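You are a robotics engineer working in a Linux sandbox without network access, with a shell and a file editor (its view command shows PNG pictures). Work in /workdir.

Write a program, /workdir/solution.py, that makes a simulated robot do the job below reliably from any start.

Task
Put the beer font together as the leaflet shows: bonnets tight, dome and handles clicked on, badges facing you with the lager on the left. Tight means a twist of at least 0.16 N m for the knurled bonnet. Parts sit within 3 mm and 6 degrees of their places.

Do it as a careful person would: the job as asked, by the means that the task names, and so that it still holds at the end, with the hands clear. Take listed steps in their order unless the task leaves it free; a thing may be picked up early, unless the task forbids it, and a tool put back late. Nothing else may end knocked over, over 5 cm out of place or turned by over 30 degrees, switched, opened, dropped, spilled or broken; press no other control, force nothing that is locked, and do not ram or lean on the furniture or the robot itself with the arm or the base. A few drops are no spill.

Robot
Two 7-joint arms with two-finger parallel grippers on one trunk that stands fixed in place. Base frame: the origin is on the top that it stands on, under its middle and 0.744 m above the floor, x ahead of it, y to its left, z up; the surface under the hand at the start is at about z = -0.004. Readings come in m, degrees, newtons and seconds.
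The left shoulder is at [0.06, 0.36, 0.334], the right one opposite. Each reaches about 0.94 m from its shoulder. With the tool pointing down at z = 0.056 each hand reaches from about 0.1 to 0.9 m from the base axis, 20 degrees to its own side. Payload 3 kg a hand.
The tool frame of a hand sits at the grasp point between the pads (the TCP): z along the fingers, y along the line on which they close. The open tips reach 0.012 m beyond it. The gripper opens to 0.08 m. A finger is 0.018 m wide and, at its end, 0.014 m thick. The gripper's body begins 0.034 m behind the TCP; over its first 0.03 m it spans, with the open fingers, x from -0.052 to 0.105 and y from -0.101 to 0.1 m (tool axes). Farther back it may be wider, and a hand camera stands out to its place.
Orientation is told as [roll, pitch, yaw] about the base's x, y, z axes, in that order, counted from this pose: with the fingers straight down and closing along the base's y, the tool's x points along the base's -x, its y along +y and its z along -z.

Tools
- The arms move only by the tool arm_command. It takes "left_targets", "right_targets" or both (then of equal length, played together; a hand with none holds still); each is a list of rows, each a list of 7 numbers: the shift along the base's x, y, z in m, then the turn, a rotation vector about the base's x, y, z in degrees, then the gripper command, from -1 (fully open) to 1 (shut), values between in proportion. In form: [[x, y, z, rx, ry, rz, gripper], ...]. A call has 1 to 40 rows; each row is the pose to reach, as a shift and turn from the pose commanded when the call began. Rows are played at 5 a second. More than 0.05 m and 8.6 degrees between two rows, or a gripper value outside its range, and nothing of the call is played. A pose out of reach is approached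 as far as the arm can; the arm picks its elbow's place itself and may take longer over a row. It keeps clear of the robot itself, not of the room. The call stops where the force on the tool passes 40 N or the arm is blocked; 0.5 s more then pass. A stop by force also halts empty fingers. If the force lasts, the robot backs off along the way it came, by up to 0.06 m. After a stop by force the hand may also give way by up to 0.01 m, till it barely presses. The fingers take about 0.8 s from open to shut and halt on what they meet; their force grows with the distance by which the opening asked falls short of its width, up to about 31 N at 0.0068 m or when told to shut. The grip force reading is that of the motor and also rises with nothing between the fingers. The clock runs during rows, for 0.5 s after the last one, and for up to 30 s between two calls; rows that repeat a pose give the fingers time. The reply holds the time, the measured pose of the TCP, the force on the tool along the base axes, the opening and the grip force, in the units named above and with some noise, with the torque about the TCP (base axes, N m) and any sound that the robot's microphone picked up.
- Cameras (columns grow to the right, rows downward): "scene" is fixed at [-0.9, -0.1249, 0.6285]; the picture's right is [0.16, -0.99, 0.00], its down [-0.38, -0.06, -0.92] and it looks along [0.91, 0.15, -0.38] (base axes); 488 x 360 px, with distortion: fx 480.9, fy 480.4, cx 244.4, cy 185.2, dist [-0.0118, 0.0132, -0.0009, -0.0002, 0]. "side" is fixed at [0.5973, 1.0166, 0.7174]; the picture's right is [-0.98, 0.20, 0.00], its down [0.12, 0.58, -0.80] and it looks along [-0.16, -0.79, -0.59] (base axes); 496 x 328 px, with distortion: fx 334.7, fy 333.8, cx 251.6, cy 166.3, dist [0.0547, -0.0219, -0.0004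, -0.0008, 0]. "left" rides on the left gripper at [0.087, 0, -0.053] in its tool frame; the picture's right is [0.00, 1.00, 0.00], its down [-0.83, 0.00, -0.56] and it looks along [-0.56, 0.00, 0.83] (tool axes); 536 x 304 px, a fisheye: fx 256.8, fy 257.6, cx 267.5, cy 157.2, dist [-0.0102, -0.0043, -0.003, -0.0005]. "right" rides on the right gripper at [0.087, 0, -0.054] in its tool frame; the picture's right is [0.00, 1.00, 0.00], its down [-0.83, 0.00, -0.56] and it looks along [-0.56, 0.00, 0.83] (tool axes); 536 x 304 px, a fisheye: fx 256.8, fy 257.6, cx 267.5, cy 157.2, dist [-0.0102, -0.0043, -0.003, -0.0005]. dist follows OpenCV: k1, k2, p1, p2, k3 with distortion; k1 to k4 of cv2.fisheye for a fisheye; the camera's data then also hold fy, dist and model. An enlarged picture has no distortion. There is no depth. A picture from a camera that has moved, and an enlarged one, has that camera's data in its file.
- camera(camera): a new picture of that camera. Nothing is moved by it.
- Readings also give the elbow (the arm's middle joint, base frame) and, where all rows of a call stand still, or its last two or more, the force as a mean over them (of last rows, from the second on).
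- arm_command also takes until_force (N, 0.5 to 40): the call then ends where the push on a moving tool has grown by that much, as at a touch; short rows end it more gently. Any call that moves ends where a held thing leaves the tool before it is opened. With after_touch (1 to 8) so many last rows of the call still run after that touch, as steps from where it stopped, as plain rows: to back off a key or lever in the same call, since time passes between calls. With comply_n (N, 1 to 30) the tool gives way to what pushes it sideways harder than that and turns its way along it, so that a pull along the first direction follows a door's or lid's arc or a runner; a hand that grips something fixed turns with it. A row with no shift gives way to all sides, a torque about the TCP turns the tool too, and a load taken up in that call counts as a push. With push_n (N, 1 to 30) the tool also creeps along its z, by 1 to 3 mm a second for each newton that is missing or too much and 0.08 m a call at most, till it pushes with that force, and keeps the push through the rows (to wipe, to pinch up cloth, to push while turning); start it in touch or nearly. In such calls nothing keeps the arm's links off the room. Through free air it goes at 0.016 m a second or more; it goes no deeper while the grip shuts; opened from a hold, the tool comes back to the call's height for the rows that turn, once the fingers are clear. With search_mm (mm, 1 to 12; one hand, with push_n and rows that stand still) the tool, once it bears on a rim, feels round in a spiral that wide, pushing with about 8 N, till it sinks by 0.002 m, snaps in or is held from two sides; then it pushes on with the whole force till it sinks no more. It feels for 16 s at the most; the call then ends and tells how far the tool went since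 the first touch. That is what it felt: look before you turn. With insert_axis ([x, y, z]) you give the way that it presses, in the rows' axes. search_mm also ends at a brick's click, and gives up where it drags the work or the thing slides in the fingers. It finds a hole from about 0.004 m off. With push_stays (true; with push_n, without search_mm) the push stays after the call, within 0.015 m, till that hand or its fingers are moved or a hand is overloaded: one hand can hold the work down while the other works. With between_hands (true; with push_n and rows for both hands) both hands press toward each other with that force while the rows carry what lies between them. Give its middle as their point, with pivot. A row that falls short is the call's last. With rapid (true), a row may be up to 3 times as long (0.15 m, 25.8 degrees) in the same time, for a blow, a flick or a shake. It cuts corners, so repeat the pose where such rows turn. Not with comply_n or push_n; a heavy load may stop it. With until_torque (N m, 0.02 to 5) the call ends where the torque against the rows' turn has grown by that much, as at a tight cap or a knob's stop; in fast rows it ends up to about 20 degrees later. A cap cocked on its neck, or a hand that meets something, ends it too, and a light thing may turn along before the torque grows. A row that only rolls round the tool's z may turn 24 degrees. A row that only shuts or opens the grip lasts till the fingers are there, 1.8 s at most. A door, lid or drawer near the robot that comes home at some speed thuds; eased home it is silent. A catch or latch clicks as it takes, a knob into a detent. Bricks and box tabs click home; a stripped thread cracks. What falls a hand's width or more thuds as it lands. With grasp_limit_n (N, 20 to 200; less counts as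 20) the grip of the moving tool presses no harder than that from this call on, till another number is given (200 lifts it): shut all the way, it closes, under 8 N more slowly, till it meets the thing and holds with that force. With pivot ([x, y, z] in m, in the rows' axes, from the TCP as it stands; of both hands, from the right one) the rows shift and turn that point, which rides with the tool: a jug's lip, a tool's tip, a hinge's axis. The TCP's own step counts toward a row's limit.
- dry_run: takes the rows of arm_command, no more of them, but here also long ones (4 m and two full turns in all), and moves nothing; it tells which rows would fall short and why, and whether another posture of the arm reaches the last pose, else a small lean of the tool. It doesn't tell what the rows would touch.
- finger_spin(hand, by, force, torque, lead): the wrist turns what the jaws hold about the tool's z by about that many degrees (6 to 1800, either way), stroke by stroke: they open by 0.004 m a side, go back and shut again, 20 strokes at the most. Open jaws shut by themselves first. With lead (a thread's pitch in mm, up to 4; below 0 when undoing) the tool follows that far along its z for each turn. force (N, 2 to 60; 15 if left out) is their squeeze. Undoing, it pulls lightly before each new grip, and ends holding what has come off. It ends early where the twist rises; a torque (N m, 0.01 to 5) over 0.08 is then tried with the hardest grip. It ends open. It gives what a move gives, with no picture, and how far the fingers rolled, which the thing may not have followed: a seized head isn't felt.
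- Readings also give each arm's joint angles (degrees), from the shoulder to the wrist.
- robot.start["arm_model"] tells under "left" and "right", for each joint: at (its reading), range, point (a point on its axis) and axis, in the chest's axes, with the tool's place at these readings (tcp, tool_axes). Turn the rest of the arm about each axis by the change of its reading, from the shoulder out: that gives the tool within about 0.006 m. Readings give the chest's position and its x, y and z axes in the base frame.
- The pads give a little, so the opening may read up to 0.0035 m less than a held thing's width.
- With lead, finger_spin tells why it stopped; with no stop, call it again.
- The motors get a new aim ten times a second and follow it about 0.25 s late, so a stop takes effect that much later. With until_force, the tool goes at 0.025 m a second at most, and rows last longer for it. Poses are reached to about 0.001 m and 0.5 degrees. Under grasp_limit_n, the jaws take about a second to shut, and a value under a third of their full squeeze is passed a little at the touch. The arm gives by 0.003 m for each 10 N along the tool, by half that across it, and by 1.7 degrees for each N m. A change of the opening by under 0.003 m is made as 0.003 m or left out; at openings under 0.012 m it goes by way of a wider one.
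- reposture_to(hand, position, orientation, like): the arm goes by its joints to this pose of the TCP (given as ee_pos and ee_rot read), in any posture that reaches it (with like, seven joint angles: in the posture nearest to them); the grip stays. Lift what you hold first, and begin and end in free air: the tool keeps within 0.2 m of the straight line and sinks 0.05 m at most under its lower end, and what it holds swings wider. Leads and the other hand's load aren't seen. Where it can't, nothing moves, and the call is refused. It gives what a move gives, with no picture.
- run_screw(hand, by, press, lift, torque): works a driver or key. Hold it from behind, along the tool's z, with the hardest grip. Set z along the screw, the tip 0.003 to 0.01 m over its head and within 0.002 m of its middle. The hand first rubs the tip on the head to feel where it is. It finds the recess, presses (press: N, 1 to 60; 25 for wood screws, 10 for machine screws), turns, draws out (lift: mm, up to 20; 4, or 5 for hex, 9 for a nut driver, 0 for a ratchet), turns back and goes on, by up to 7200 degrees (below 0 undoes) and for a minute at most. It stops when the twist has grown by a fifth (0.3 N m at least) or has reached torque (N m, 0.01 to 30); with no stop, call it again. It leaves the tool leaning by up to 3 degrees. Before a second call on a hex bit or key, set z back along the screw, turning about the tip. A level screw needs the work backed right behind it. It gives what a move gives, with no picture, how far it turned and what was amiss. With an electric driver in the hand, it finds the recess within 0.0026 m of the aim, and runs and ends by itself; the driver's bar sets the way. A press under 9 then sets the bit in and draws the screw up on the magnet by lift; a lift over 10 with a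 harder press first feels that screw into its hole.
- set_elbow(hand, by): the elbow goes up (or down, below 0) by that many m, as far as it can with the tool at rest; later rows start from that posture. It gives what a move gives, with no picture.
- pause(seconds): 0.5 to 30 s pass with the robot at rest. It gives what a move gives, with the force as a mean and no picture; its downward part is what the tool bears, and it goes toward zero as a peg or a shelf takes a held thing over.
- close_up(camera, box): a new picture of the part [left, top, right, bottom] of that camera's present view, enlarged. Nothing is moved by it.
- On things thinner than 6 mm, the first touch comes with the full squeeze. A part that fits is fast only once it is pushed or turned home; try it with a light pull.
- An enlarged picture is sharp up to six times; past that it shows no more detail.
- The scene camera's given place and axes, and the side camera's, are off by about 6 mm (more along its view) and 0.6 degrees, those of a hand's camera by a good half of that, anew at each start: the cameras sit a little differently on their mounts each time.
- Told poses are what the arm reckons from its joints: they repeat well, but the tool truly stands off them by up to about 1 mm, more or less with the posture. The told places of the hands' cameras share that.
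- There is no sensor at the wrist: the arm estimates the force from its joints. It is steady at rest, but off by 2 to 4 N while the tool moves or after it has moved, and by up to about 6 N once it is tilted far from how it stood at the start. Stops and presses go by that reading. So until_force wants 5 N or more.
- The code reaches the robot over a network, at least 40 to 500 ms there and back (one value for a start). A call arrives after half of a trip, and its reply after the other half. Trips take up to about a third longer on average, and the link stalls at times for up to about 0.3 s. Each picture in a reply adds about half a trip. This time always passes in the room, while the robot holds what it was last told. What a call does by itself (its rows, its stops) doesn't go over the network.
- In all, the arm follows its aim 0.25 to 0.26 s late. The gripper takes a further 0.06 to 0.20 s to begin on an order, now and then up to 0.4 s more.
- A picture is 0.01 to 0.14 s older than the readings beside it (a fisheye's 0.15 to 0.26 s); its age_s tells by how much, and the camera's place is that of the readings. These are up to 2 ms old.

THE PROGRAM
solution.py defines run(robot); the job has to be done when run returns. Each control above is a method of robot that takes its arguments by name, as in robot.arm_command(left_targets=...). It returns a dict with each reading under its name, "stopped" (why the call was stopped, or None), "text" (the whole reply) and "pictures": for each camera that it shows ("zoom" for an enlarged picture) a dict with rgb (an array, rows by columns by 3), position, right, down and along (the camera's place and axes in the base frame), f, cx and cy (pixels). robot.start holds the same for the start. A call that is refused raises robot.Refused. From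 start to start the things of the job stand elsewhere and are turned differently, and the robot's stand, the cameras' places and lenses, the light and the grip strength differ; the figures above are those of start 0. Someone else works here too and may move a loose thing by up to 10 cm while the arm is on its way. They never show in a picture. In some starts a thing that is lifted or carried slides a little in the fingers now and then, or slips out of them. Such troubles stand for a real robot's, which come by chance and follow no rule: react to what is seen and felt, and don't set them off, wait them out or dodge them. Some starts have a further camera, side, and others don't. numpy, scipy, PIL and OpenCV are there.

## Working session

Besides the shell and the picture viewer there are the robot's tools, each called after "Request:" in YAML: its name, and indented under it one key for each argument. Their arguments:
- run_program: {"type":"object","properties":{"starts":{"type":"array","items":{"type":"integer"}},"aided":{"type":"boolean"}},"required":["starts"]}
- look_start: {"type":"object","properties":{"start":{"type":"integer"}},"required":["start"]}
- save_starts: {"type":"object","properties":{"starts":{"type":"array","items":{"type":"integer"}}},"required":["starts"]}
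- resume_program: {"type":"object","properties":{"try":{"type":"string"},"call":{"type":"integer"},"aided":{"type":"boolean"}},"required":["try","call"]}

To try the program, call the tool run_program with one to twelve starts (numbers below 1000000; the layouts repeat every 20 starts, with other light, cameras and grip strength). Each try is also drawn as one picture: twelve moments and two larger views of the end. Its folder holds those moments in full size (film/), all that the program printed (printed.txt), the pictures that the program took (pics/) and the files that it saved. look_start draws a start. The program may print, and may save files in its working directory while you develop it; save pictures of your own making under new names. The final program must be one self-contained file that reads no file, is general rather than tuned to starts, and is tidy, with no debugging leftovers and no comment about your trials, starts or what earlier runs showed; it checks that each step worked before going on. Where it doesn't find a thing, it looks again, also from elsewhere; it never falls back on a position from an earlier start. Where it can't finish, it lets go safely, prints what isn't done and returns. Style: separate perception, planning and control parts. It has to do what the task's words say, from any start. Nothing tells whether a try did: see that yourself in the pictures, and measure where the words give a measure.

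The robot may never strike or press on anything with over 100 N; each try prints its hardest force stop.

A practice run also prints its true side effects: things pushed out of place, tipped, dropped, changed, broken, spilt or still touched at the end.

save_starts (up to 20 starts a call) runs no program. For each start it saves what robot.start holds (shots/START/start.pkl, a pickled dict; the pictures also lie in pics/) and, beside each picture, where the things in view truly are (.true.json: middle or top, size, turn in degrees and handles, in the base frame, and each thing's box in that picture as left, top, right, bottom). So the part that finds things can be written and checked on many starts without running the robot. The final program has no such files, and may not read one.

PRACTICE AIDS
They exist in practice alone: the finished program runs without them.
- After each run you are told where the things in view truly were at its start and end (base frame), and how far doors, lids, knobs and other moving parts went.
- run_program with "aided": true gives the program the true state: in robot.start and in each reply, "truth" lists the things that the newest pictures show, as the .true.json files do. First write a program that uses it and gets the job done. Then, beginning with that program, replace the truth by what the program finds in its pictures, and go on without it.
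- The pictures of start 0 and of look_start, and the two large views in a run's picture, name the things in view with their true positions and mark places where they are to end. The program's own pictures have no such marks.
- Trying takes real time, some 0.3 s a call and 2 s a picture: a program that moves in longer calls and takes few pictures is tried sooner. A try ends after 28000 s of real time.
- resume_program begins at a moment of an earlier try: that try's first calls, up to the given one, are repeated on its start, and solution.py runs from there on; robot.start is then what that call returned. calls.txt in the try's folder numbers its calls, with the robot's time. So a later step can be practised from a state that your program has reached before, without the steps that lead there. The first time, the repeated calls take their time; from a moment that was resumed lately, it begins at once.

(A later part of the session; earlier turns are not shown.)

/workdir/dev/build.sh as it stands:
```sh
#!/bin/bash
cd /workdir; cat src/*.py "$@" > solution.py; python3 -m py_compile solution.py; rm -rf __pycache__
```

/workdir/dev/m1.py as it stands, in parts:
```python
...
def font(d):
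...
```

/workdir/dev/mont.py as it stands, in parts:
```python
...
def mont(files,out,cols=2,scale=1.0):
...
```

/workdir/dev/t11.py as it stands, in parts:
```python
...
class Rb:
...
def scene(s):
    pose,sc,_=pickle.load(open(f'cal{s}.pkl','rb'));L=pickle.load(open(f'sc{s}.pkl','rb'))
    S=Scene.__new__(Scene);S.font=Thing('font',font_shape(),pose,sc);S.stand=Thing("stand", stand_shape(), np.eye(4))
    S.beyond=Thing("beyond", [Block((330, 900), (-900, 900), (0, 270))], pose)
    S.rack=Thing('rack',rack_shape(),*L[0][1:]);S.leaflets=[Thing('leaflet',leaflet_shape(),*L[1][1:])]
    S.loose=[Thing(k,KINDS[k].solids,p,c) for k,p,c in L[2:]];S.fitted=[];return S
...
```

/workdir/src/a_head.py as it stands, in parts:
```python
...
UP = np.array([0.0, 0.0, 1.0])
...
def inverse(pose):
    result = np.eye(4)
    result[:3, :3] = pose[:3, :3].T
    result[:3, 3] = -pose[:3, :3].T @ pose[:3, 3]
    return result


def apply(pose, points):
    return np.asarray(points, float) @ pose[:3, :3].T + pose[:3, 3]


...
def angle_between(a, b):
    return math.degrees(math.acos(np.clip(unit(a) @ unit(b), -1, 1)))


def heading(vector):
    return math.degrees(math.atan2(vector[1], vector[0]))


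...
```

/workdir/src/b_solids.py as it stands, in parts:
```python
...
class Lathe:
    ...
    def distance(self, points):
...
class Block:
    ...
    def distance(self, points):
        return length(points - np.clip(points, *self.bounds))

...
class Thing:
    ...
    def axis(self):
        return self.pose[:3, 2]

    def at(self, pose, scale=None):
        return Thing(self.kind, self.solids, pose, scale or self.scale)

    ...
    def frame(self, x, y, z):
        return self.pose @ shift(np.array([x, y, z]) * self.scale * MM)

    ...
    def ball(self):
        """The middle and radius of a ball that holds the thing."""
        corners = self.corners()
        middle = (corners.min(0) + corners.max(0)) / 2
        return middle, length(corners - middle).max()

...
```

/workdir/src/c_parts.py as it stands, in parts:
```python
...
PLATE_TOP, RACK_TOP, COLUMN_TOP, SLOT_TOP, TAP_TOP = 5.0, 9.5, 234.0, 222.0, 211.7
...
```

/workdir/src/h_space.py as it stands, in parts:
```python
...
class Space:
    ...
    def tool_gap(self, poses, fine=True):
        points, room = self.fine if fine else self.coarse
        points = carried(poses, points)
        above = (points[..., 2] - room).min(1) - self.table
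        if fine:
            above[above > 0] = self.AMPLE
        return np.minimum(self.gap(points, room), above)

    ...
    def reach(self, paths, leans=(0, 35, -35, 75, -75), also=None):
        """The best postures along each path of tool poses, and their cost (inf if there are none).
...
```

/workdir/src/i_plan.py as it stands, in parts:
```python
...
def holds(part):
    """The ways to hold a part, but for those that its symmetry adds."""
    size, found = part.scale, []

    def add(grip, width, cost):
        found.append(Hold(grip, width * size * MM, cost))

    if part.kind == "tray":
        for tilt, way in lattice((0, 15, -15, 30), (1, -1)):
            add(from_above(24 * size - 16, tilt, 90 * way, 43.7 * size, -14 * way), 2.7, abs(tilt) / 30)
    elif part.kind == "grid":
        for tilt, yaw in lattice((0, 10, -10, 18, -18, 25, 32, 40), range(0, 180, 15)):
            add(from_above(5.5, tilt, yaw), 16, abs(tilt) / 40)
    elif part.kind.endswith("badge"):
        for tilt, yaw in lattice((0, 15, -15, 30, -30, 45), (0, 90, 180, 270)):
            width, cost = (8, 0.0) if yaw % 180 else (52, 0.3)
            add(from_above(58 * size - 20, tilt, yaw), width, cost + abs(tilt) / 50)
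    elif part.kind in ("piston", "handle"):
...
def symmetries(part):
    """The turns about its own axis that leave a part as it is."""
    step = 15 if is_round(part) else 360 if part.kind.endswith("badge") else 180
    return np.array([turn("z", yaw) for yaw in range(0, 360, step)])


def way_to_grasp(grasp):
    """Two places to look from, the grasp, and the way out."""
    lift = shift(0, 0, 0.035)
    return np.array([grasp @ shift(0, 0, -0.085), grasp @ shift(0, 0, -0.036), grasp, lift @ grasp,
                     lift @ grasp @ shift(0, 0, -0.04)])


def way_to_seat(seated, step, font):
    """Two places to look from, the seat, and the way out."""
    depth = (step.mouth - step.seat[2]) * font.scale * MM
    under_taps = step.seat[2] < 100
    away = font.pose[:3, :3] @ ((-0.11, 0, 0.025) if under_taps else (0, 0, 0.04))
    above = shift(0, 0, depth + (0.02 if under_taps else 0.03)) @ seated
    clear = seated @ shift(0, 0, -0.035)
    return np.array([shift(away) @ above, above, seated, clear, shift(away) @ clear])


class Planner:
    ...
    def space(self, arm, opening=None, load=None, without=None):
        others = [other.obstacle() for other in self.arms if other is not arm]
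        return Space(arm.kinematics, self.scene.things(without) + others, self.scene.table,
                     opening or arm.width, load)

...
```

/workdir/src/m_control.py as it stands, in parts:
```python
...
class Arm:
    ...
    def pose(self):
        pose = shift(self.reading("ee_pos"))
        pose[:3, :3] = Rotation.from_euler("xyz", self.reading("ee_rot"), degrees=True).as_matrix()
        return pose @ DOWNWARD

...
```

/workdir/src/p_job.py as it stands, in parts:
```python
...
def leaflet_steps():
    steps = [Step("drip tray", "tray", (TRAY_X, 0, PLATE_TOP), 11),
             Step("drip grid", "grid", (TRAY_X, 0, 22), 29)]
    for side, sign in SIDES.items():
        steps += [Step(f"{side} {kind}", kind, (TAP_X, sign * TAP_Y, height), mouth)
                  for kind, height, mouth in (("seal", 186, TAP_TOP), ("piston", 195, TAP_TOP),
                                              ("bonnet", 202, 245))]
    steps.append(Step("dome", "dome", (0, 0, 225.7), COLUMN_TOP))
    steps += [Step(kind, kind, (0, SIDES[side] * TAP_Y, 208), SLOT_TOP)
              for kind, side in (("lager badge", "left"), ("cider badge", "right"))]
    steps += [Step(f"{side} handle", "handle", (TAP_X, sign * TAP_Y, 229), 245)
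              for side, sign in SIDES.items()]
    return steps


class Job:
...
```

```bash
cd /workdir; cat src/f_find.py; cat dev/t7.py dev/t10.py dev/tab.py; ls; ls tries* 2>/dev/null | tail
```

```text
def tint_share(views, points, colour):
    """For each point, the share of the views in which it has the colour."""
    middle = points.mean(0)
    radius = length(points - middle).max() + 0.01
    hits, seen = sum((view.tinted(points, colour) for view in views if view.shows(middle, radius)),
                     np.zeros((2, len(points))))
    return hits / (seen + min(0.02 * len(views), 0.4))


def merit(thing, views, tolerance, others):
    """From 0 to 1, how well edges and colour together bear a thing out."""
    kind = KINDS[thing.kind]
    tint = tint_share(views, thing.point(kind.probes), kind.colour).mean()
    return grade(thing, views, tolerance, others) * min(1, 0.3 + tint)


def resting(name, rest, scale):
    """A thing in one of its rests over the origin, in all the turns worth telling apart."""
    kind, (pose, period) = KINDS[name], rest
    pose = pose.copy()
    pose[:3, 3] *= scale * MM
    thing = Thing(name, kind.solids, pose, scale)
    count = math.ceil(math.radians(period) * thing.ball()[1] / (2.4 * kind.grain))
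    return [thing.at(turn("z", yaw) @ pose) for yaw in np.linspace(0, period, count or 1, False)]


def sweep(name, rests, scale, views, spots, count):
    """So many of the likeliest guesses for a thing that rests on one of the spots."""
    kind, scores, guesses = KINDS[name], [], []
    for rest in rests:
        turns = resting(name, rest, scale)
        probes = np.array([guess.point(kind.probes) for guess in turns])
        height = probes[:, 0].mean(0)
        likely = spots[tint_share(views, spots + height, kind.colour) > 0.34]
        cells = np.floor(likely[:, :2] / (0.12 if height[2] > 0.018 else 0.4)) @ [1, 100]
        for cell in np.unique(cells):
            here = likely[cells == cell]
            middle = here.mean(0)
            table = np.array([match(guess.at(shift(middle) @ guess.pose), views, here - middle,
                                    kind.grain, samples=32) for guess in turns])
            top = np.argsort(-table.max(0))[:1500]
            here, best, best_turn = here[top], table.max(0)[top], table.argmax(0)[top]
            points = here[:, None] + probes[best_turn]
            tint = tint_share(views, points.reshape(-1, 3), kind.colour).reshape(len(top), -1)
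            best *= 0.2 + tint.mean(1)
            for _ in range(count):
                index = best.argmax()
                guess = turns[best_turn[index]]
                scores.append(best[index])
                guesses.append(guess.at(shift(here[index]) @ guess.pose))
                best[length(here - here[index]) < 5 * kind.grain] = -1
    return [guesses[index] for index in np.argsort(scores)[::-1][:count] if scores[index] > 0]


def is_round(thing):
    return isinstance(thing.solids[0], Lathe)


def is_lying(thing):
    return abs(thing.axis[2]) < 0.6


def spun(thing, axis, degrees):
    """The thing turned about an axis through its middle."""
    middle = thing.ball()[0]
    return thing.at(shift(middle) @ turn(axis, degrees) @ shift(-middle) @ thing.pose)


def home_in(thing, views, reach, finest, others, height=0.0):
    """Searches about a resting thing's place, from coarse to fine, then fits it to the views."""
    axes = [UP, thing.pose[:3, 1]] if is_lying(thing) else [UP] * (not is_round(thing))
    tolerance = reach / 6
    offsets = lattice(span(reach, tolerance), span(reach, tolerance), span(height, 0.003))
    while True:
        angle = math.degrees(2 * tolerance / thing.ball()[1])
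        guesses = [thing] + [spun(thing, axis, sign * angle) for axis in axes for sign in (1, -1)]
        thing = best_match(guesses, views, offsets, tolerance, others)
        if tolerance < finest * MM:
            break
        tolerance *= 0.6
        near = span(4 * tolerance, 0.8 * tolerance)
        offsets = lattice(near, near, span(min(height, tolerance), tolerance))
    tilt = 10 if is_lying(thing) else 1
    return fit(thing, views, freedom((5, 5, 2), (tilt, tilt, 10)),
               np.array([2.2, 1.6, 1, 1]) * finest, others)


def settle(guess, views, reach, finest, others, height=0.0):
    """Homes in on a guess, a lying one both ways round. Returns its merit and the fit."""
    fits = [home_in(spun(guess, UP, way), views, reach, finest, others, height)
            for way in ((0, 180) if is_lying(guess) else (0,))]
    return max(((merit(thing, views, 0.7 * finest * MM, others), thing) for thing in fits),
               key=lambda pair: pair[0])


def find_font(views):
    """A first guess at the font, from its dark plate and then from its whole outline."""
    spots = lattice(np.arange(0, 0.75, 0.008), span(0.5, 0.008), [-0.005])
    guesses = [Thing("font", font_shape(), plate.pose @ turn("z", yaw + more)
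                     @ shift(0.06 * scale, 0, 0), scale)
               for plate in sweep("plate", KINDS["plate"].rests, 1.0, views, spots, 2)
               for yaw, more, scale in lattice(range(0, 360, 90), (-2, 2), (0.96, 1.04))]
    near = span(0.016, 0.004)
    return best_match(guesses, views, lattice(near, near, span(0.008, 0.008)), 0.005)


def find_rack(font, views):
    guess = Thing("rack", rack_shape(), font.pose, font.scale)
    offsets = lattice(span(0.1, 0.004), span(0.1, 0.004) - 0.27, [0]) @ font.pose[:3, :3].T
    return fit(best_match([guess], views, offsets, 0.003), views, freedom((5, 5, 0), (0, 0, 5)),
               (4, 3, 1.5))


def find_leaflet(font, views):
    """The leaflet, which faces much as the font does, or None."""
    spots = font.origin + lattice(span(0.35, 0.008), span(0.6, 0.008), [0])

    def paper(axes, drawn):
        points = spots[:, None] + np.array(drawn) * MM @ axes.T
        return tint_share(views, points.reshape(-1, 3), PAPER).reshape(len(spots), -1).mean(1)

    face, front = (lattice(xs, span(150, 75), [0]) for xs in ((10, 50, 100), [-30]))
    spots = spots[np.argsort(paper(font.pose[:3, :3], front) - paper(font.pose[:3, :3], face))[:400]]
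    best, leaflet = 0.25, None
    for yaw, scale in lattice(span(9, 3), (0.95, 1.0, 1.05, 1.1)):
        guess = Thing("leaflet", leaflet_shape(), font.pose @ turn("z", yaw), scale)
        axes = guess.pose[:3, :3] * scale
        ends = paper(axes, lattice((4, 10), (-192, 192), [0])) - paper(axes, [(0, -218, 0), (0, 218, 0)])
        scores = match(guess, views, spots - font.origin, 0.006) + 0.3 * ends
        if scores.max() > best:
            best, leaflet = scores.max(), guess.at(shift(spots[scores.argmax()] - font.origin) @ guess.pose)
    return leaflet and fit(leaflet, views, freedom((10, 10, 0), (0, 0, 3), 3), (8, 6, 4, 3))


class Scene:
    """Where everything is believed to be."""

    def __init__(self, font, views):
        self.font = font
        self.stand = Thing("stand", stand_shape(), np.eye(4))
        self.beyond = Thing("beyond", [Block((330, 900), (-900, 900), (0, 270))], font.pose)
        self.loose, self.fitted, self.leaflets = [], [], []
        self.mask(views)
        self.rack = find_rack(font, views)
        self.leaflets = list(filter(None, [find_leaflet(font, views)]))

    @property
    def table(self):
        return self.font.origin[2]

    def things(self, without=None):
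        everything = [self.font, self.rack, self.stand, self.beyond, *self.leaflets, *self.fitted,
                      *self.loose]
        return [thing for thing in everything if thing is not without]

    def near(self, thing, views, without=None):
        """The things that may hide some of this one in the views."""
        middle, radius = thing.ball()
        eyes = np.unique([view.eye.round(2) for view in views], axis=0)
        sight = np.linspace(middle, eyes, 30).reshape(-1, 3)
        return [other for other in self.things(without or thing)
                if other.distance(sight).min() < radius]

    def mask(self, views):
        """Leaves the tall fixed things out of views of the table."""
        tall = [Thing(thing.kind, [solid for solid in thing.solids
                                   if apply(solid.pose, solid.corners())[:, 2].max() > 20],
                      thing.pose, thing.scale) for thing in (self.font, self.stand)]
        for view in views:
            view.clear[:] = 1
            view.cover([*tall, *self.leaflets, *view.hand])

    def spots(self, step, around=None, radius=0.0):
        """Places on which a loose thing may rest, all over the table or around a point."""
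        if around is None:
            spots = lattice(np.arange(-0.28, 0.8, step), span(0.7, step), [self.table])
        else:
            spots = lattice(around[0] + span(radius, step), around[1] + span(radius, step),
                            [self.table])
        spots = spots[self.beyond.distance(spots) > 0.001]
        tops = {"font": PLATE_TOP, "rack": RACK_TOP, "tray": 2, "grid": 3.5}
        for base in self.things():
            if base.kind in tops:
                on = base.solids[0].distance(base.drawn(spots) * [1, 1, 0]) < 1
                spots[on, 2] = base.point(0, 0, tops[base.kind])[2]
        return spots

    def seek(self, name, views, count, spots, any_rest=False, without=None):
        """Up to so many things of a kind that the views show, with their merits, the best first."""
        kind, found = KINDS[name], []
        rests = kind.rests if any_rest else kind.rests[:kind.usual]
        taken = [thing for thing in self.things(without) if thing not in (self.font, self.rack)]
        for thing in taken:
            if thing.kind in (name, "grid") and thing in self.loose:
                spots = spots[thing.distance(spots) > 0.004]
        fits = [settle(guess, views, 3 * kind.grain, 1.3, self.near(guess, views, without), 0.003)
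                for guess in sweep(name, rests, self.font.scale, views, spots, 3 + 3 * count)]
        for score, thing in sorted(fits, key=lambda pair: -pair[0]):
            core = thing.point(kind.probes)
            if all((other.distance(core) < 0.002).mean() < 0.3
                   and length(other.ball()[0] - thing.ball()[0]) > 0.01 for other in taken):
                found.append((score, thing))
                taken.append(thing)
        return found[:count]

from lib import *
def load(s):
    f=sorted(glob.glob(f'/workdir/runs/*_start{s}/survey.pkl'))[-1]
    D=pickle.load(open(f,'rb'));cams={'left':Cam(),'right':Cam()}
    V=[];F=[]
    for t,k,p in D:
        v=unpack(p,cams[p['side']]);v.k=k
        (V if t=='s' else F).append(v)
    return V,F,cams
if __name__=='__main__':
  ims=[]
  for s in range(1,11):
    V,F,c=load(s)
    xs=np.arange(0.72,-0.22,-0.0025);ys=np.arange(0.6,-0.6,-0.0025)
    P=lattice(xs,ys,[0.002]).reshape(len(xs),len(ys),3)
    L=[]
    for v in V:
        px=v.project(P);im=sample(v.rgb,px).astype(np.float32);im[~v.contains(px)]=np.nan;L.append(im)
    ims.append(np.nan_to_num(np.nanmedian(L,0)).astype(np.uint8)[...,::-1])
  mont(ims,'../v/a.png',4)
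def loadcal(s):
    V,F,cams=load(s);pose,sc,cc=pickle.load(open(f'/workdir/dev/cal{s}.pkl','rb'))
    for k in cams: cams[k].correction=cc[k];cams[k].cast=colour_cast([f for f in F if f.side==k][:2])
    return V,F,Thing('font',font_shape(),pose,sc)
def ortho(V,th,xs,ys,z):
    P=th.point(lattice(xs,ys,[z])).reshape(len(xs),len(ys),3);L=[]
    for v in V:
        px=v.project(P);ok=v.seen(px)>0.9
        if ok.any(): im=sample(v.rgb,px).astype(np.float32);im[~ok]=np.nan;L.append(im)
    return np.nan_to_num(np.nanmedian(L,0)).astype(np.uint8)[...,::-1].copy()
from t7 import *
import time,sys
from tab import things
NAMES={'grid':1,'tray':1,'dome':1,'lager badge':1,'cider badge':1,'seal':2,'bonnet':2,'piston':2,'handle':2}
stand=Thing('s',stand_shape(),np.eye(4));ims=[]
for s in sys.argv[1:]:
    s,*show=s.split(':');s=int(s)
    V,F,f=loadcal(s);T=things(s);t=time.time()
    S=Scene(f,V);S.mask(V);l=S.leaflets[0];L=[x for x in T if 'leaflet' in x['name']]
    print(s,'leaf',round(grade(l,loadcal(s)[0],.003),2),L and l.drawn(L[0]['centre']).round(),end='')
    for n,c in NAMES.items():
        R=S.seek(n,V,c+1,S.spots(1.25*KINDS[n].grain));out=[]
        for m,th in R:
            e=min([length(th.ball()[0]-x['centre']) for x in T if n in x['name']]+[9])
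            out.append(f'{m*100:.0f}{"L" if is_lying(th) else ""}'+(f':{e*1e3:.0f}' if e<0.02 else 'x'))
            if n in show: ims+=crops(V,th,2,230)
        S.loose+=[th for m,th in R[:c]]
        print(f' {n[:4]}',' '.join(out),end=';')
    print(f' {time.time()-t:.0f}s')
    pickle.dump([(x.kind,x.pose,x.scale) for x in [S.rack,l]+S.loose],open(f'sc{s}.pkl','wb'))
if ims: mont(ims,'../v/a.png',8)
import json,glob,pickle,sys
def things(s):
    T={}
    for f in glob.glob(f'/workdir/shots/{s}/pics/*.true.json'):
        for t in json.load(open(f))['things']:
            T[(t['name'],tuple(t['centre']))]=t
    return sorted(T.values(),key=lambda t:t['name'])
if __name__=='__main__':
  import collections
  R=collections.defaultdict(list)
  for s in range(20):
    d=pickle.load(open(f'shots/{s}/start.pkl','rb'))
    print(s,d['left_ee_pos'],d['right_ee_pos'],d['left_ee_rot'],[(c,p['rgb'].shape[:2],p['f'],p.get('model')) for c,p in d['pictures'].items() if c in('left',)], [round(float(x),3) for x in d['pictures']['left']['position']-d['left_ee_pos']], d['pictures']['left']['along'],d['arm_model']['left']['point'][0])
    for t in things(s):
        R[t['name']].append((s,t))
  for n,l in R.items():
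    if 'candle' in n: continue
    print(n, sorted(set(tuple(t['size']) for s,t in l)), set(k for s,t in l for k in t))
    print('; '.join(f"{s}:{t['centre'][0]:.2f},{t['centre'][1]:.2f},{t['centre'][2]*1000:.0f} y{t['yaw']:.0f}"+(f" t{t['tilt']}" if t.get('tilt') else '') for s,t in l))
dev
pics
runs
shots
solution.py
src
start0
v
```

Request:
look_start:
  start: 8

```text
time: 0.0
left_ee_pos: [0.5873, 0.182, 0.3907]
left_ee_rot: [0.0, 0.0, 0.0]
left_force: [0.0, 0.0, 0.0]
left_moment: [0.0, 0.0, 0.0]
left_width: 0.0801
left_gripper_force: 0.0
left_joint angles: [10.2, -0.6, 8.4, 110.4, 0.1, 70.2, 18.6]
left_elbow: [0.1351, 0.334, 0.6509]
right_ee_pos: [0.4763, -0.3194, 0.3429]
right_ee_rot: [0.0, 0.0, 0.0]
right_force: [0.0, 0.0, 0.0]
right_moment: [0.0, 0.0, 0.0]
right_width: 0.0801
right_gripper_force: 0.0
right_joint angles: [0.4, -23.1, 4.8, 141.0, 2.1, 62.1, 3.8]
right_elbow: [0.012, -0.353, 0.6569]
chest position: [-0.0, -0.0001, 0.3338]
chest axes: [[1.0, 0.0001, 0.0], [-0.0001, 1.0, 0.0], [0.0, 0.0, 1.0]]
pictures: runs/009_start8/pics/000_scene.png, runs/009_start8/pics/000_right.png, runs/009_start8/pics/000_left.png, runs/009_start8/pics/000_side.png
```

```bash
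cd /workdir; ls runs | tail -30; cat dev/mont.py; cd dev; python3 -c "
import cv2
from mont import mont
ims=[cv2.resize(cv2.imread('../runs/009_start8/pics/000_%s.png'%n),None,fx=1,fy=1) for n in ('scene','side')]
print([i.shape for i in ims])
mont(ims,'../v/a.png',2)"
```

```text
002_start8
004_start8
005_start8
006_start8
007_start0
008_start1
008_start10
008_start2
008_start3
008_start4
008_start5
008_start6
008_start7
008_start8
008_start9
009_start8
import cv2,sys,numpy as np
def mont(files,out,cols=2,scale=1.0):
    ims=[cv2.imread(f) if isinstance(f,str) else f for f in files]
    ims=[cv2.resize(i,None,fx=scale,fy=scale,interpolation=cv2.INTER_CUBIC) for i in ims]
    h=max(i.shape[0] for i in ims);w=max(i.shape[1] for i in ims)
    rows=(len(ims)+cols-1)//cols
    M=np.zeros((rows*h,cols*w,3),np.uint8)
    for k,i in enumerate(ims):
        M[k//cols*h:k//cols*h+i.shape[0],k%cols*w:k%cols*w+i.shape[1]]=i
    cv2.imwrite(out,M)
if __name__=='__main__':
    mont(sys.argv[4:],sys.argv[1],int(sys.argv[2]),float(sys.argv[3]))
[(360, 488, 3), (328, 496, 3)]
```

View /workdir/v/a.png

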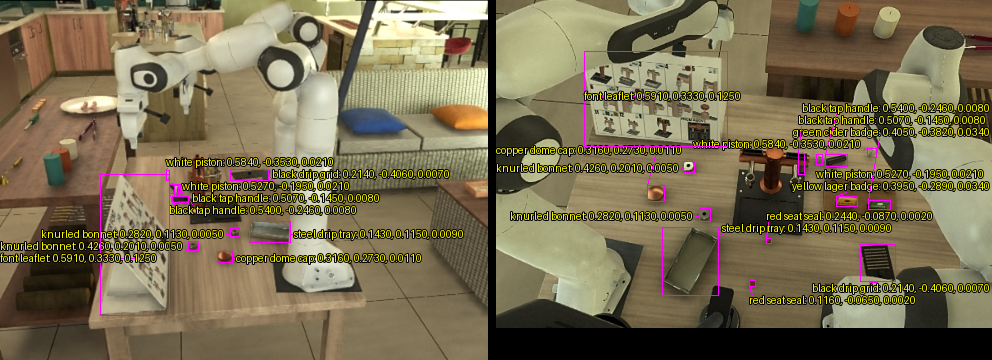

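```bash
cd /workdir; ls pics v; for d in runs/00[1-7]*; do echo $d $(ls $d/pics | wc -l) $(ls $d); done; cat dev/e2.py | head -30
```

```text
pics:

v:
a.png
b.png
runs/002_start8 34 calls.txt film film.png pics printed.txt solution.py
runs/004_start8 22 calls.txt film film.png pics printed.txt solution.py
runs/005_start8 150 calls.txt d1.pkl film film.png pics printed.txt solution.py
runs/006_start8 92 calls.txt d2.pkl film film.png pics printed.txt solution.py
runs/007_start0 72 calls.txt film film.png log.txt pics printed.txt solution.py survey.pkl
import time
def run(robot):
    L=Arm(robot,'left');Rr=Arm(robot,'right')
    t=time.time()
    o=L.go([0.35,0.25,0.42],Rz(-30)@Ry(25));print(o['left_joint angles'],o['left_ee_pos'],o['left_ee_rot'],time.time()-t,o['time'])
    robot.camera(camera='left');print(time.time()-t)
    o=robot.close_up(camera='left',box=[116,0,420,304]);print(time.time()-t,o['text'],{k:(v.shape if k=='rgb' else v) for k,v in o['pictures']['zoom'].items()})
    o=robot.close_up(camera='left',box=[0,0,536,304]);print(time.time()-t,o['text'],{k:(v.shape if k=='rgb' else v) for k,v in o['pictures']['zoom'].items()})
    o=robot.close_up(camera='left',box=[60,0,280,220]);print(time.time()-t,o['text'],{k:(v.shape if k=='rgb' else v) for k,v in o['pictures']['zoom'].items()})
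    o=Rr.go([0.40,-0.25,0.42],Rz(20)@Ry(34));print(o['right_joint angles'],o['right_ee_pos'],o['right_ee_rot'],time.time()-t,o['time'])
    robot.camera(camera='right')
    o=robot.dry_run(right_targets=[[-0.19,-0.15,-0.2,0,-34,0,-1],[-0.19,-0.15,-0.4,0,-34,0,-1]]);print(o,time.time()-t)
    o=robot.dry_run(right_targets=[[0,0.5,0,0,0,0,-1]]);print(o,time.time()-t)
    o=robot.dry_run(right_targets=[[0,0.05,0,0,0,0,-1]]);print(o,time.time()-t)
    o=robot.dry_run(right_targets=[[-0.1,0.25,-0.2,0,-34,0,-1],[-0.4,0.25,-0.2,0,-34,0,-1]]);print(o,time.time()-t)
    robot.close_up(camera='side',box=[200,120,420,260])
    robot.close_up(camera='scene',box=[230,0,400,200])
```

```bash
cd /workdir; ls runs/002_start8/pics/*.png runs/004_start8/pics/*.png | xargs -n1 basename | tr '\n' ' '; head -12 runs/002_start8/calls.txt | cut -c1-150; python3 dev/mont.py v/a.png 9 0.3 runs/002_start8/pics/*zoom.png runs/004_start8/pics/*zoom.png runs/006_start8/pics/*zoom.png
```

```text
000_left.png 000_right.png 000_scene.png 000_side.png 002_left.png 003_zoom.png 004_zoom.png 005_zoom.png 006_zoom.png 007_zoom.png 009_zoom.png 010_zoom.png 011_zoom.png 012_zoom.png 013_zoom.png 014_zoom.png 015_zoom.png 000_left.png 000_right.png 000_scene.png 000_side.png 002_left.png 003_zoom.png 004_zoom.png 005_zoom.png 008_right.png 013_zoom.png 014_zoom.png 1 3.2 s arm_command
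2 3.5 s camera
3 3.8 s close_up
4 4.1 s close_up
5 4.5 s close_up
6 4.8 s close_up
7 5.2 s close_up
8 5.5 s close_up
9 5.8 s close_up
10 6.2 s close_up
11 6.5 s close_up
12 6.9 s close_up
```

View /workdir/v/a.png

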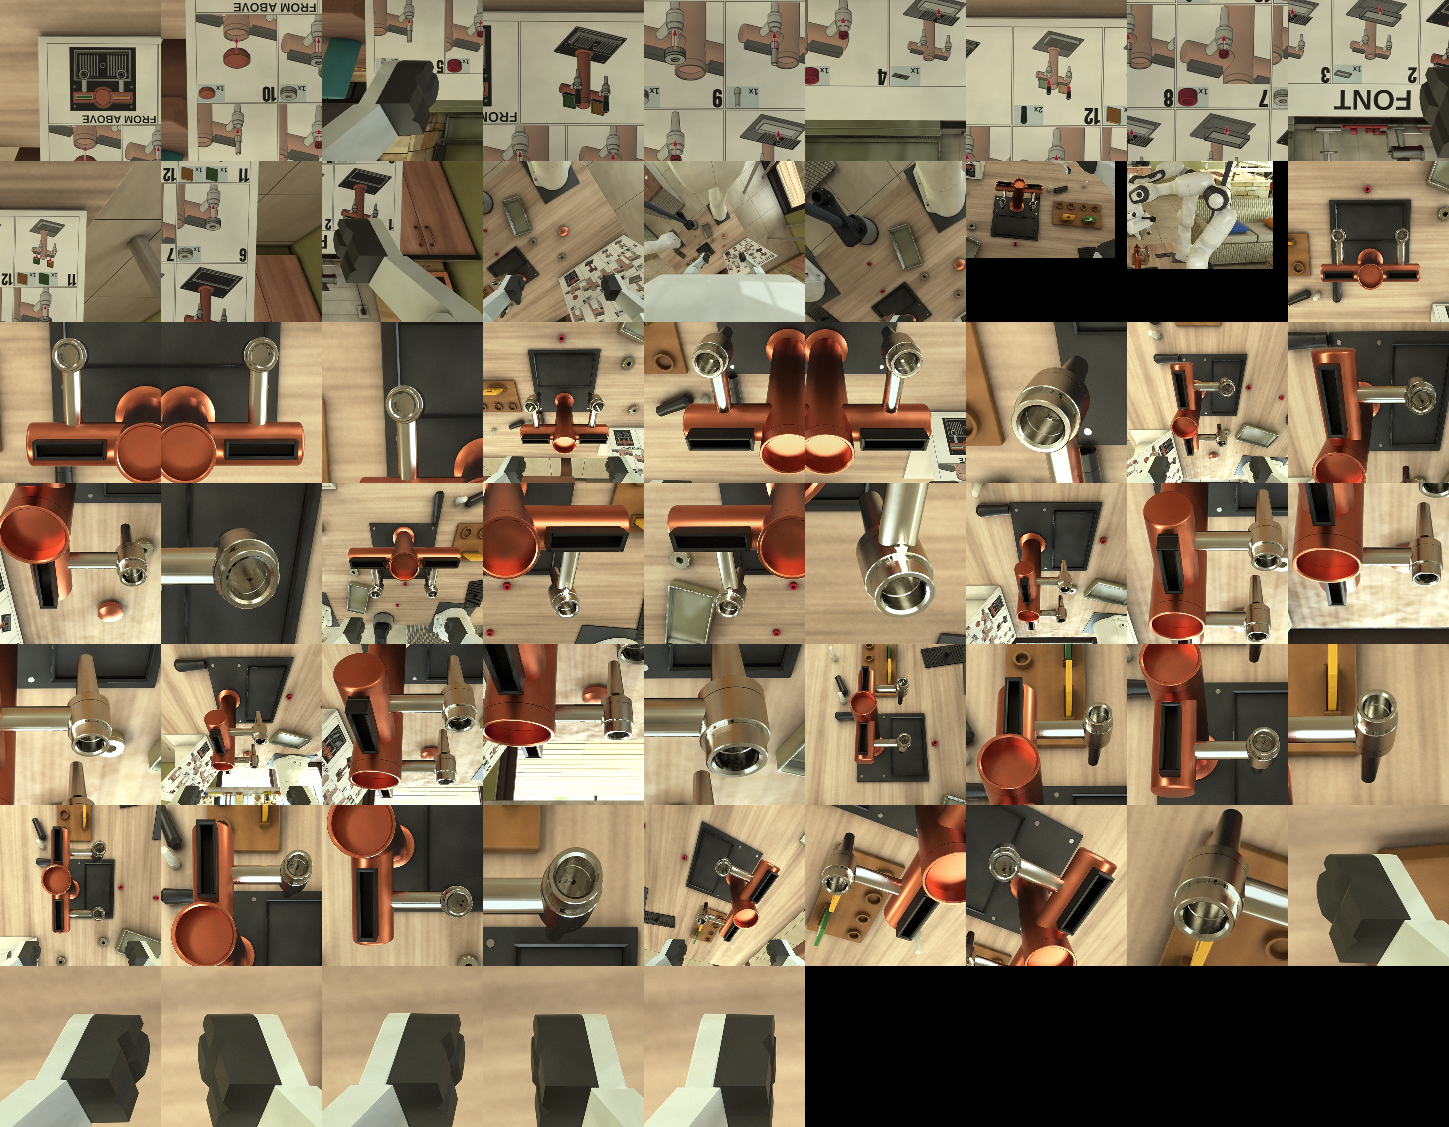

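```bash
cd /workdir/dev; python3 -c "
import cv2
from mont import mont
ims=[cv2.imread('../runs/002_start8/pics/%03d_zoom.png'%n)[::-1,::-1] for n in (6,7,4)]
mont(ims,'../v/a.png',3)"
```

```text
(no output)
```

View /workdir/v/a.png

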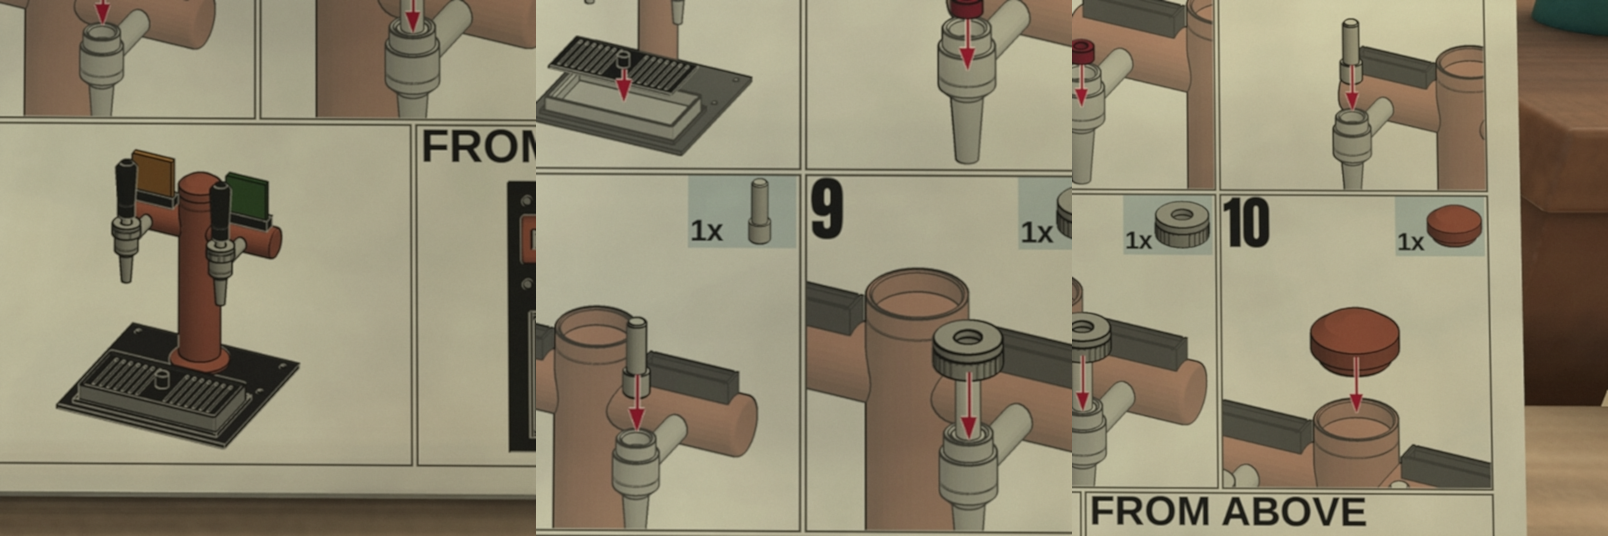

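```bash
cd /workdir; python3 - <<'E'
import re
p='src/i_plan.py';s=open(p).read()
s=s.replace("((-0.11, 0, 0.025) if under_taps else (0, 0, 0.04))","((-0.04, 0, 0.03) if under_taps else (0, 0, 0.04))")
open(p,'w').write(s)
p='src/p_job.py';s=open(p).read()
s=s.replace('("seal", 186, TAP_TOP)','("seal", TAP_TOP - 2, TAP_TOP)')
open(p,'w').write(s)
E
cat > dev/why.py <<'E'
from t11 import *
def why(J,arm,ways,width,without=None,load=None):
    P=J.planner;out={}
    for spare in (0.007,):
        sp=P.space(arm,width+spare,without=without);ld=load is not None and P.space(arm,width,load,without)
        for w in ways:
            r=None
            for S_,i in [(sp,2),(sp,0),(sp,1),(sp,3),(sp,4)]+([(ld,0),(ld,1)] if ld else []):
                if S_.tool_gap(w[i][None])[0]<=0.0008:
                    pts=apply(w[i],S_.fine[0]);d=[((o.distance(pts)-S_.fine[1]).min(),getattr(o,'kind','arm')) for o,_,_ in S_.obstacles]+[((pts[:,2]-S_.fine[1]).min()-S_.table,'table')]
                    r=f'{"L" if S_ is ld else ""}{i}:{min(d)[1]}';break
            if r is None:
                c=sp.reach(w[None])[1][0];r='ok' if np.isfinite(c) else 'arm'
            out[r]=out.get(r,0)+1
    return out
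if __name__=='__main__':
  for a in sys.argv[1:]:
    s,title=a.split(':');s=int(s)
    J=Job(Rb(s));S=J.scene=J.planner.scene=scene(s)
    for st in J.steps:
        ps=[p for p in S.loose if p.kind==st.kind]
        if title in st.title: break
        if ps: S.loose.remove(ps[0]);S.fitted.append(ps[0].at(S.font.frame(*st.seat)))
    print(s,st.title,'font',S.font.origin,round(heading(S.font.pose[:3,0])),[(p.ball()[0],p.axis.round(2)) for p in ps])
    for h in holds(ps[0])[:int(os.environ.get('N',8))]:
        print(' t',round(angle_between(h.grip[:3,2],-UP)*np.sign(h.grip[2,0]+1e-9)),end=' ')
        for arm in J.arms:
            print(arm.side[0],[why(J,arm,np.array([way_to_grasp(g) for g in p.pose@symmetries(p)@h.grip]),h.width,p) for p in ps],'>',why(J,arm,np.array([way_to_seat(x,st,S.font) for x in S.font.frame(*st.seat)@symmetries(ps[0])@h.grip]),h.width,None,ps[0].at(inverse(h.grip))),end=' | ')
        print()
E
cd dev; python3 t11.py 8 9; N=3 python3 why.py 8:tray 9:tray | tr -d "'"
```

```text
8: tray NONE 1s; grid r t40 1.1+0.3 10s; seal l t0 0.2+0.6 1s; pist r t0 0.1+0.2 1s; bonn l t0 0.1+0.3 1s; seal l t0 0.7+0.6 1s; pist r t0 0.2+0.2 1s; bonn r t0 0.1+0.3 1s; dome r t0 0.3+0.2 1s; lage l t0 0.4+0.2 1s; cide r t15 0.2+0.2 1s; hand r t90 0.3+0.1 4s; hand r t60 0.3+0.3 2s; 
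9: tray NONE 1s; grid r t40 0.5+0.1 12s; seal l t0 0.1+0.6 1s; pist r t0 0.4+0.2 1s; bonn l t0 0.1+0.3 1s; seal r t0 0.1+0.6 1s; pist r t15 0.1+0.2 1s; bonn l t0 0.7+0.3 1s; dome r t0 0.1+0.2 1s; lage l t0 0.4+0.2 2s; cide l t0 0.6+0.2 2s; hand r t0 0.1+0.1 1s; hand r t-60 0.2+0.3 3s; 
8 drip tray font [ 0.421 -0.062 -0.003] 6 [(array([0.144, 0.116, 0.007]), array([-0.01,  0.  ,  1.  ]))]
 t 0 l [{arm: 1, ok: 1}] > {2:font: 2} | r [{ok: 2}] > {2:font: 2} | 
 t 0 l [{arm: 1, ok: 1}] > {2:font: 2} | r [{ok: 2}] > {2:font: 2} | 
 t 15 l [{arm: 1, ok: 1}] > {2:font: 2} | r [{ok: 2}] > {2:font: 2} | 
9 drip tray font [ 0.39  -0.021 -0.006] 4 [(array([0.087, 0.193, 0.005]), array([-0.,  0.,  1.]))]
 t 0 l [{2:stand: 1, arm: 1}] > {2:font: 2} | r [{2:arm: 1, ok: 1}] > {2:font: 2} | 
 t 0 l [{2:stand: 1, arm: 1}] > {2:font: 2} | r [{2:arm: 1, ok: 1}] > {2:font: 2} | 
 t 15 l [{2:stand: 1, ok: 1}] > {2:font: 2} | r [{2:arm: 1, ok: 1}] > {2:font: 2} | 
```

```bash
cd /workdir; sed -i 's/from_above(24 \* size - 16, tilt/from_above(9.5 * size, tilt/' src/i_plan.py; cd dev; N=2 python3 why.py 0:tray 6:tray 7:tray | tr -d "'"; N=4 python3 why.py 0:cider 7:lager | tr -d "'";  N=14 python3 why.py "1:right handle" | tr -d "'" | tail -9; python3 -c "
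import cv2
from mont import mont
mont(['../shots/%d/pics/000_side.png'%s if __import__('os').path.exists('../shots/%d/pics/000_side.png'%s) else '../shots/%d/pics/000_scene.png'%s for s in (0,6,7)],'../v/a.png',3)"
```

```text
0 drip tray font [ 0.338  0.101 -0.004] -49 [(array([0.437, 0.468, 0.008]), array([-0., -0.,  1.]))]
 t 0 l [{ok: 2}] > {2:font: 1, 1:font: 1} | r [{arm: 2}] > {2:font: 1, 1:font: 1} | 
 t 0 l [{ok: 1, arm: 1}] > {2:font: 1, 1:font: 1} | r [{arm: 2}] > {2:font: 1, 1:font: 1} | 
6 drip tray font [ 0.342  0.082 -0.003] -52 [(array([0.405, 0.386, 0.008]), array([-0.,  0.,  1.]))]
 t 0 l [{ok: 1, arm: 1}] > {2:font: 1, arm: 1} | r [{arm: 2}] > {2:font: 1, arm: 1} | 
 t 0 l [{ok: 2}] > {2:font: 1, arm: 1} | r [{arm: 1, ok: 1}] > {2:font: 1, arm: 1} | 
7 drip tray font [ 0.266  0.068 -0.002] -40 [(array([0.484, 0.402, 0.01 ]), array([0., 0., 1.]))]
 t 0 l [{ok: 2}] > {2:font: 1, arm: 1} | r [{arm: 2}] > {2:font: 1, 0:arm: 1} | 
 t 0 l [{ok: 2}] > {2:font: 1, arm: 1} | r [{arm: 2}] > {2:font: 1, arm: 1} | 
0 cider badge font [ 0.338  0.101 -0.004] -49 [(array([ 0.06 , -0.066,  0.033]), array([-0.01,  0.  ,  1.  ]))]
 t 0 l [{2:stand: 1}] > {ok: 1} | r [{2:stand: 1}] > {ok: 1} | 
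 t 0 l [{2:stand: 1}] > {ok: 1} | r [{2:stand: 1}] > {ok: 1} | 
 t 0 l [{2:stand: 1}] > {2:dome: 1} | r [{2:stand: 1}] > {2:dome: 1} | 
 t 0 l [{2:stand: 1}] > {2:dome: 1} | r [{2:stand: 1}] > {2:dome: 1} | 
7 lager badge font [ 0.266  0.068 -0.002] -40 [(array([ 0.08 , -0.059,  0.038]), array([ 0., -0.,  1.]))]
 t 0 l [{2:stand: 1}] > {ok: 1} | r [{2:stand: 1}] > {ok: 1} | 
 t 0 l [{2:stand: 1}] > {ok: 1} | r [{2:stand: 1}] > {ok: 1} | 
 t 0 l [{2:stand: 1}] > {2:dome: 1} | r [{2:stand: 1}] > {2:dome: 1} | 
 t 0 l [{2:stand: 1}] > {2:dome: 1} | r [{2:stand: 1}] > {2:dome: 1} | 
 t 45 l [{2:table: 24}] > {ok: 24} | r [{2:table: 24}] > {ok: 19, arm: 5} | 
 t 75 l [{2:table: 23, 2:font: 1}] > {2:cider badge: 10, 2:handle: 6, ok: 3, arm: 5} | r [{2:table: 23, 2:font: 1}] > {2:cider badge: 10, 2:handle: 6, ok: 1, arm: 7} | 
 t -75 l [{2:font: 1, 2:table: 23}] > {arm: 8, 2:cider badge: 10, 2:bonnet: 3, 2:handle: 3} | r [{2:font: 1, 2:table: 23}] > {arm: 7, 2:cider badge: 10, 2:bonnet: 3, 2:handle: 3, ok: 1} | 
 t 60 l [{2:table: 23, 2:rack: 1}] > {2:cider badge: 5, 2:handle: 7, 3:handle: 1, ok: 8, arm: 3} | r [{2:table: 23, 2:rack: 1}] > {2:cider badge: 5, 2:handle: 7, 3:handle: 1, ok: 6, arm: 5} | 
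 t 90 l [{2:table: 23, 2:font: 1}] > {2:cider badge: 10, 2:dome: 3, 2:handle: 3, ok: 3, arm: 5} | r [{2:table: 23, 2:font: 1}] > {2:cider badge: 10, 2:dome: 3, 2:handle: 3, ok: 1, arm: 7} | 
 t -60 l [{2:font: 1, 2:table: 23}] > {arm: 6, ok: 6, 2:cider badge: 2, 2:dome: 4, 2:bonnet: 3, 2:handle: 3} | r [{2:font: 1, 2:table: 23}] > {arm: 6, ok: 6, 2:cider badge: 2, 2:dome: 4, 2:bonnet: 3, 2:handle: 3} | 
 t -90 l [{2:font: 1, 2:table: 23}] > {arm: 8, 2:cider badge: 10, 2:dome: 2, 2:bonnet: 1, 2:handle: 3} | r [{2:font: 1, 2:table: 23}] > {arm: 7, 2:cider badge: 10, 2:dome: 2, 2:bonnet: 1, 2:handle: 3, ok: 1} | 
 t 45 l [{2:table: 24}] > {ok: 22, 2:handle: 2} | r [{2:table: 24}] > {ok: 17, 2:handle: 2, arm: 5} | 
 t -45 l [{2:font: 1, 2:table: 23}] > {arm: 4, ok: 15, 2:dome: 3, 2:handle: 2} | r [{2:font: 1, 2:table: 23}] > {ok: 14, arm: 5, 2:dome: 3, 2:handle: 2} | 
```

View /workdir/v/a.png

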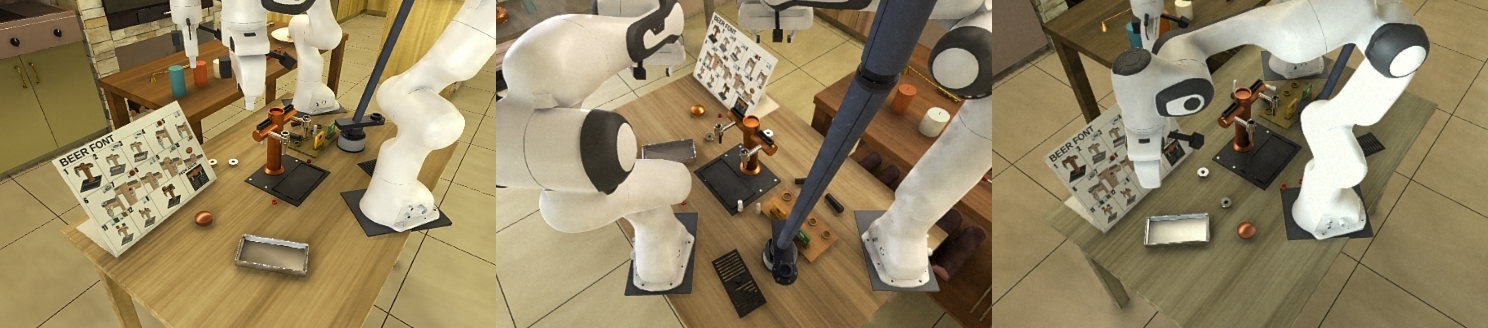

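```bash
cd /workdir/dev; python3 t11.py 8 | cut -c1-100; ./build.sh dev/dbg.py
```

```text
8: tray NONE 1s; grid r t40 1.1+0.3 10s; seal l t0 0.2+0.6 1s; pist r t0 0.1+0.2 1s; bonn l t0 0.1+0
```

Request:
run_program:
  starts: [8]

```text
start 8: the program crashed; ended at 85 s after 66 calls; force stops 0; side effects: none; picture: runs/010_start8/film.png
truly, at the start (base frame, m): steel drip tray middle [0.143, 0.115, 0.009], turned -13.0 degrees; black drip grid middle [0.214, -0.406, 0.007], turned -164.0 degrees; red seat seal middle [0.244, -0.087, 0.002], turned -150.0 degrees; white piston middle [0.527, -0.195, 0.021], turned 54.0 degrees; yellow lager badge middle [0.395, -0.289, 0.034], turned -84.0 degrees; red seat seal middle [0.116, -0.065, 0.002], turned -79.0 degrees; white piston middle [0.584, -0.353, 0.021], turned 52.0 degrees; green cider badge middle [0.405, -0.382, 0.034], turned -84.0 degrees; knurled bonnet middle [0.282, 0.113, 0.005], turned 166.0 degrees; black tap handle middle [0.507, -0.145, 0.008], turned 105.0 degrees; knurled bonnet middle [0.426, 0.201, 0.005], turned -112.0 degrees; black tap handle middle [0.54, -0.246, 0.008], turned 22.0 degrees; copper dome cap middle [0.316, 0.273, 0.011], turned 99.0 degrees; font leaflet middle [0.591, 0.333, 0.125], turned -84.0 degrees
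truly, at the end (base frame, m): steel drip tray middle [0.143, 0.115, 0.009], turned -13.0 degrees; black drip grid middle [0.214, -0.406, 0.007], turned -164.0 degrees; red seat seal middle [0.244, -0.087, 0.002], turned -150.0 degrees; white piston middle [0.527, -0.195, 0.021], turned 54.0 degrees; yellow lager badge middle [0.395, -0.289, 0.034], turned -84.0 degrees; red seat seal middle [0.116, -0.065, 0.002], turned -79.0 degrees; white piston middle [0.584, -0.353, 0.021], turned 52.0 degrees; green cider badge middle [0.405, -0.382, 0.034], turned -84.0 degrees; knurled bonnet middle [0.282, 0.113, 0.005], turned 166.0 degrees; black tap handle middle [0.507, -0.145, 0.008], turned 105.0 degrees; knurled bonnet middle [0.426, 0.201, 0.005], turned -112.0 degrees; black tap handle middle [0.54, -0.246, 0.008], turned 22.0 degrees; copper dome cap middle [0.316, 0.273, 0.011], turned 99.0 degrees
Traceback (most recent call last):
  File "solution.py", line 1854, in run
    _run(S)
    ~~~~^^^
  File "solution.py", line 1767, in run
    job.put(job.take(step), step)
            ~~~~~~~~^^^^^^
  File "solution.py", line 1693, in take
    raise Setback(f"no way to take the {step.title}")
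Setback: no way to take the drip tray
```

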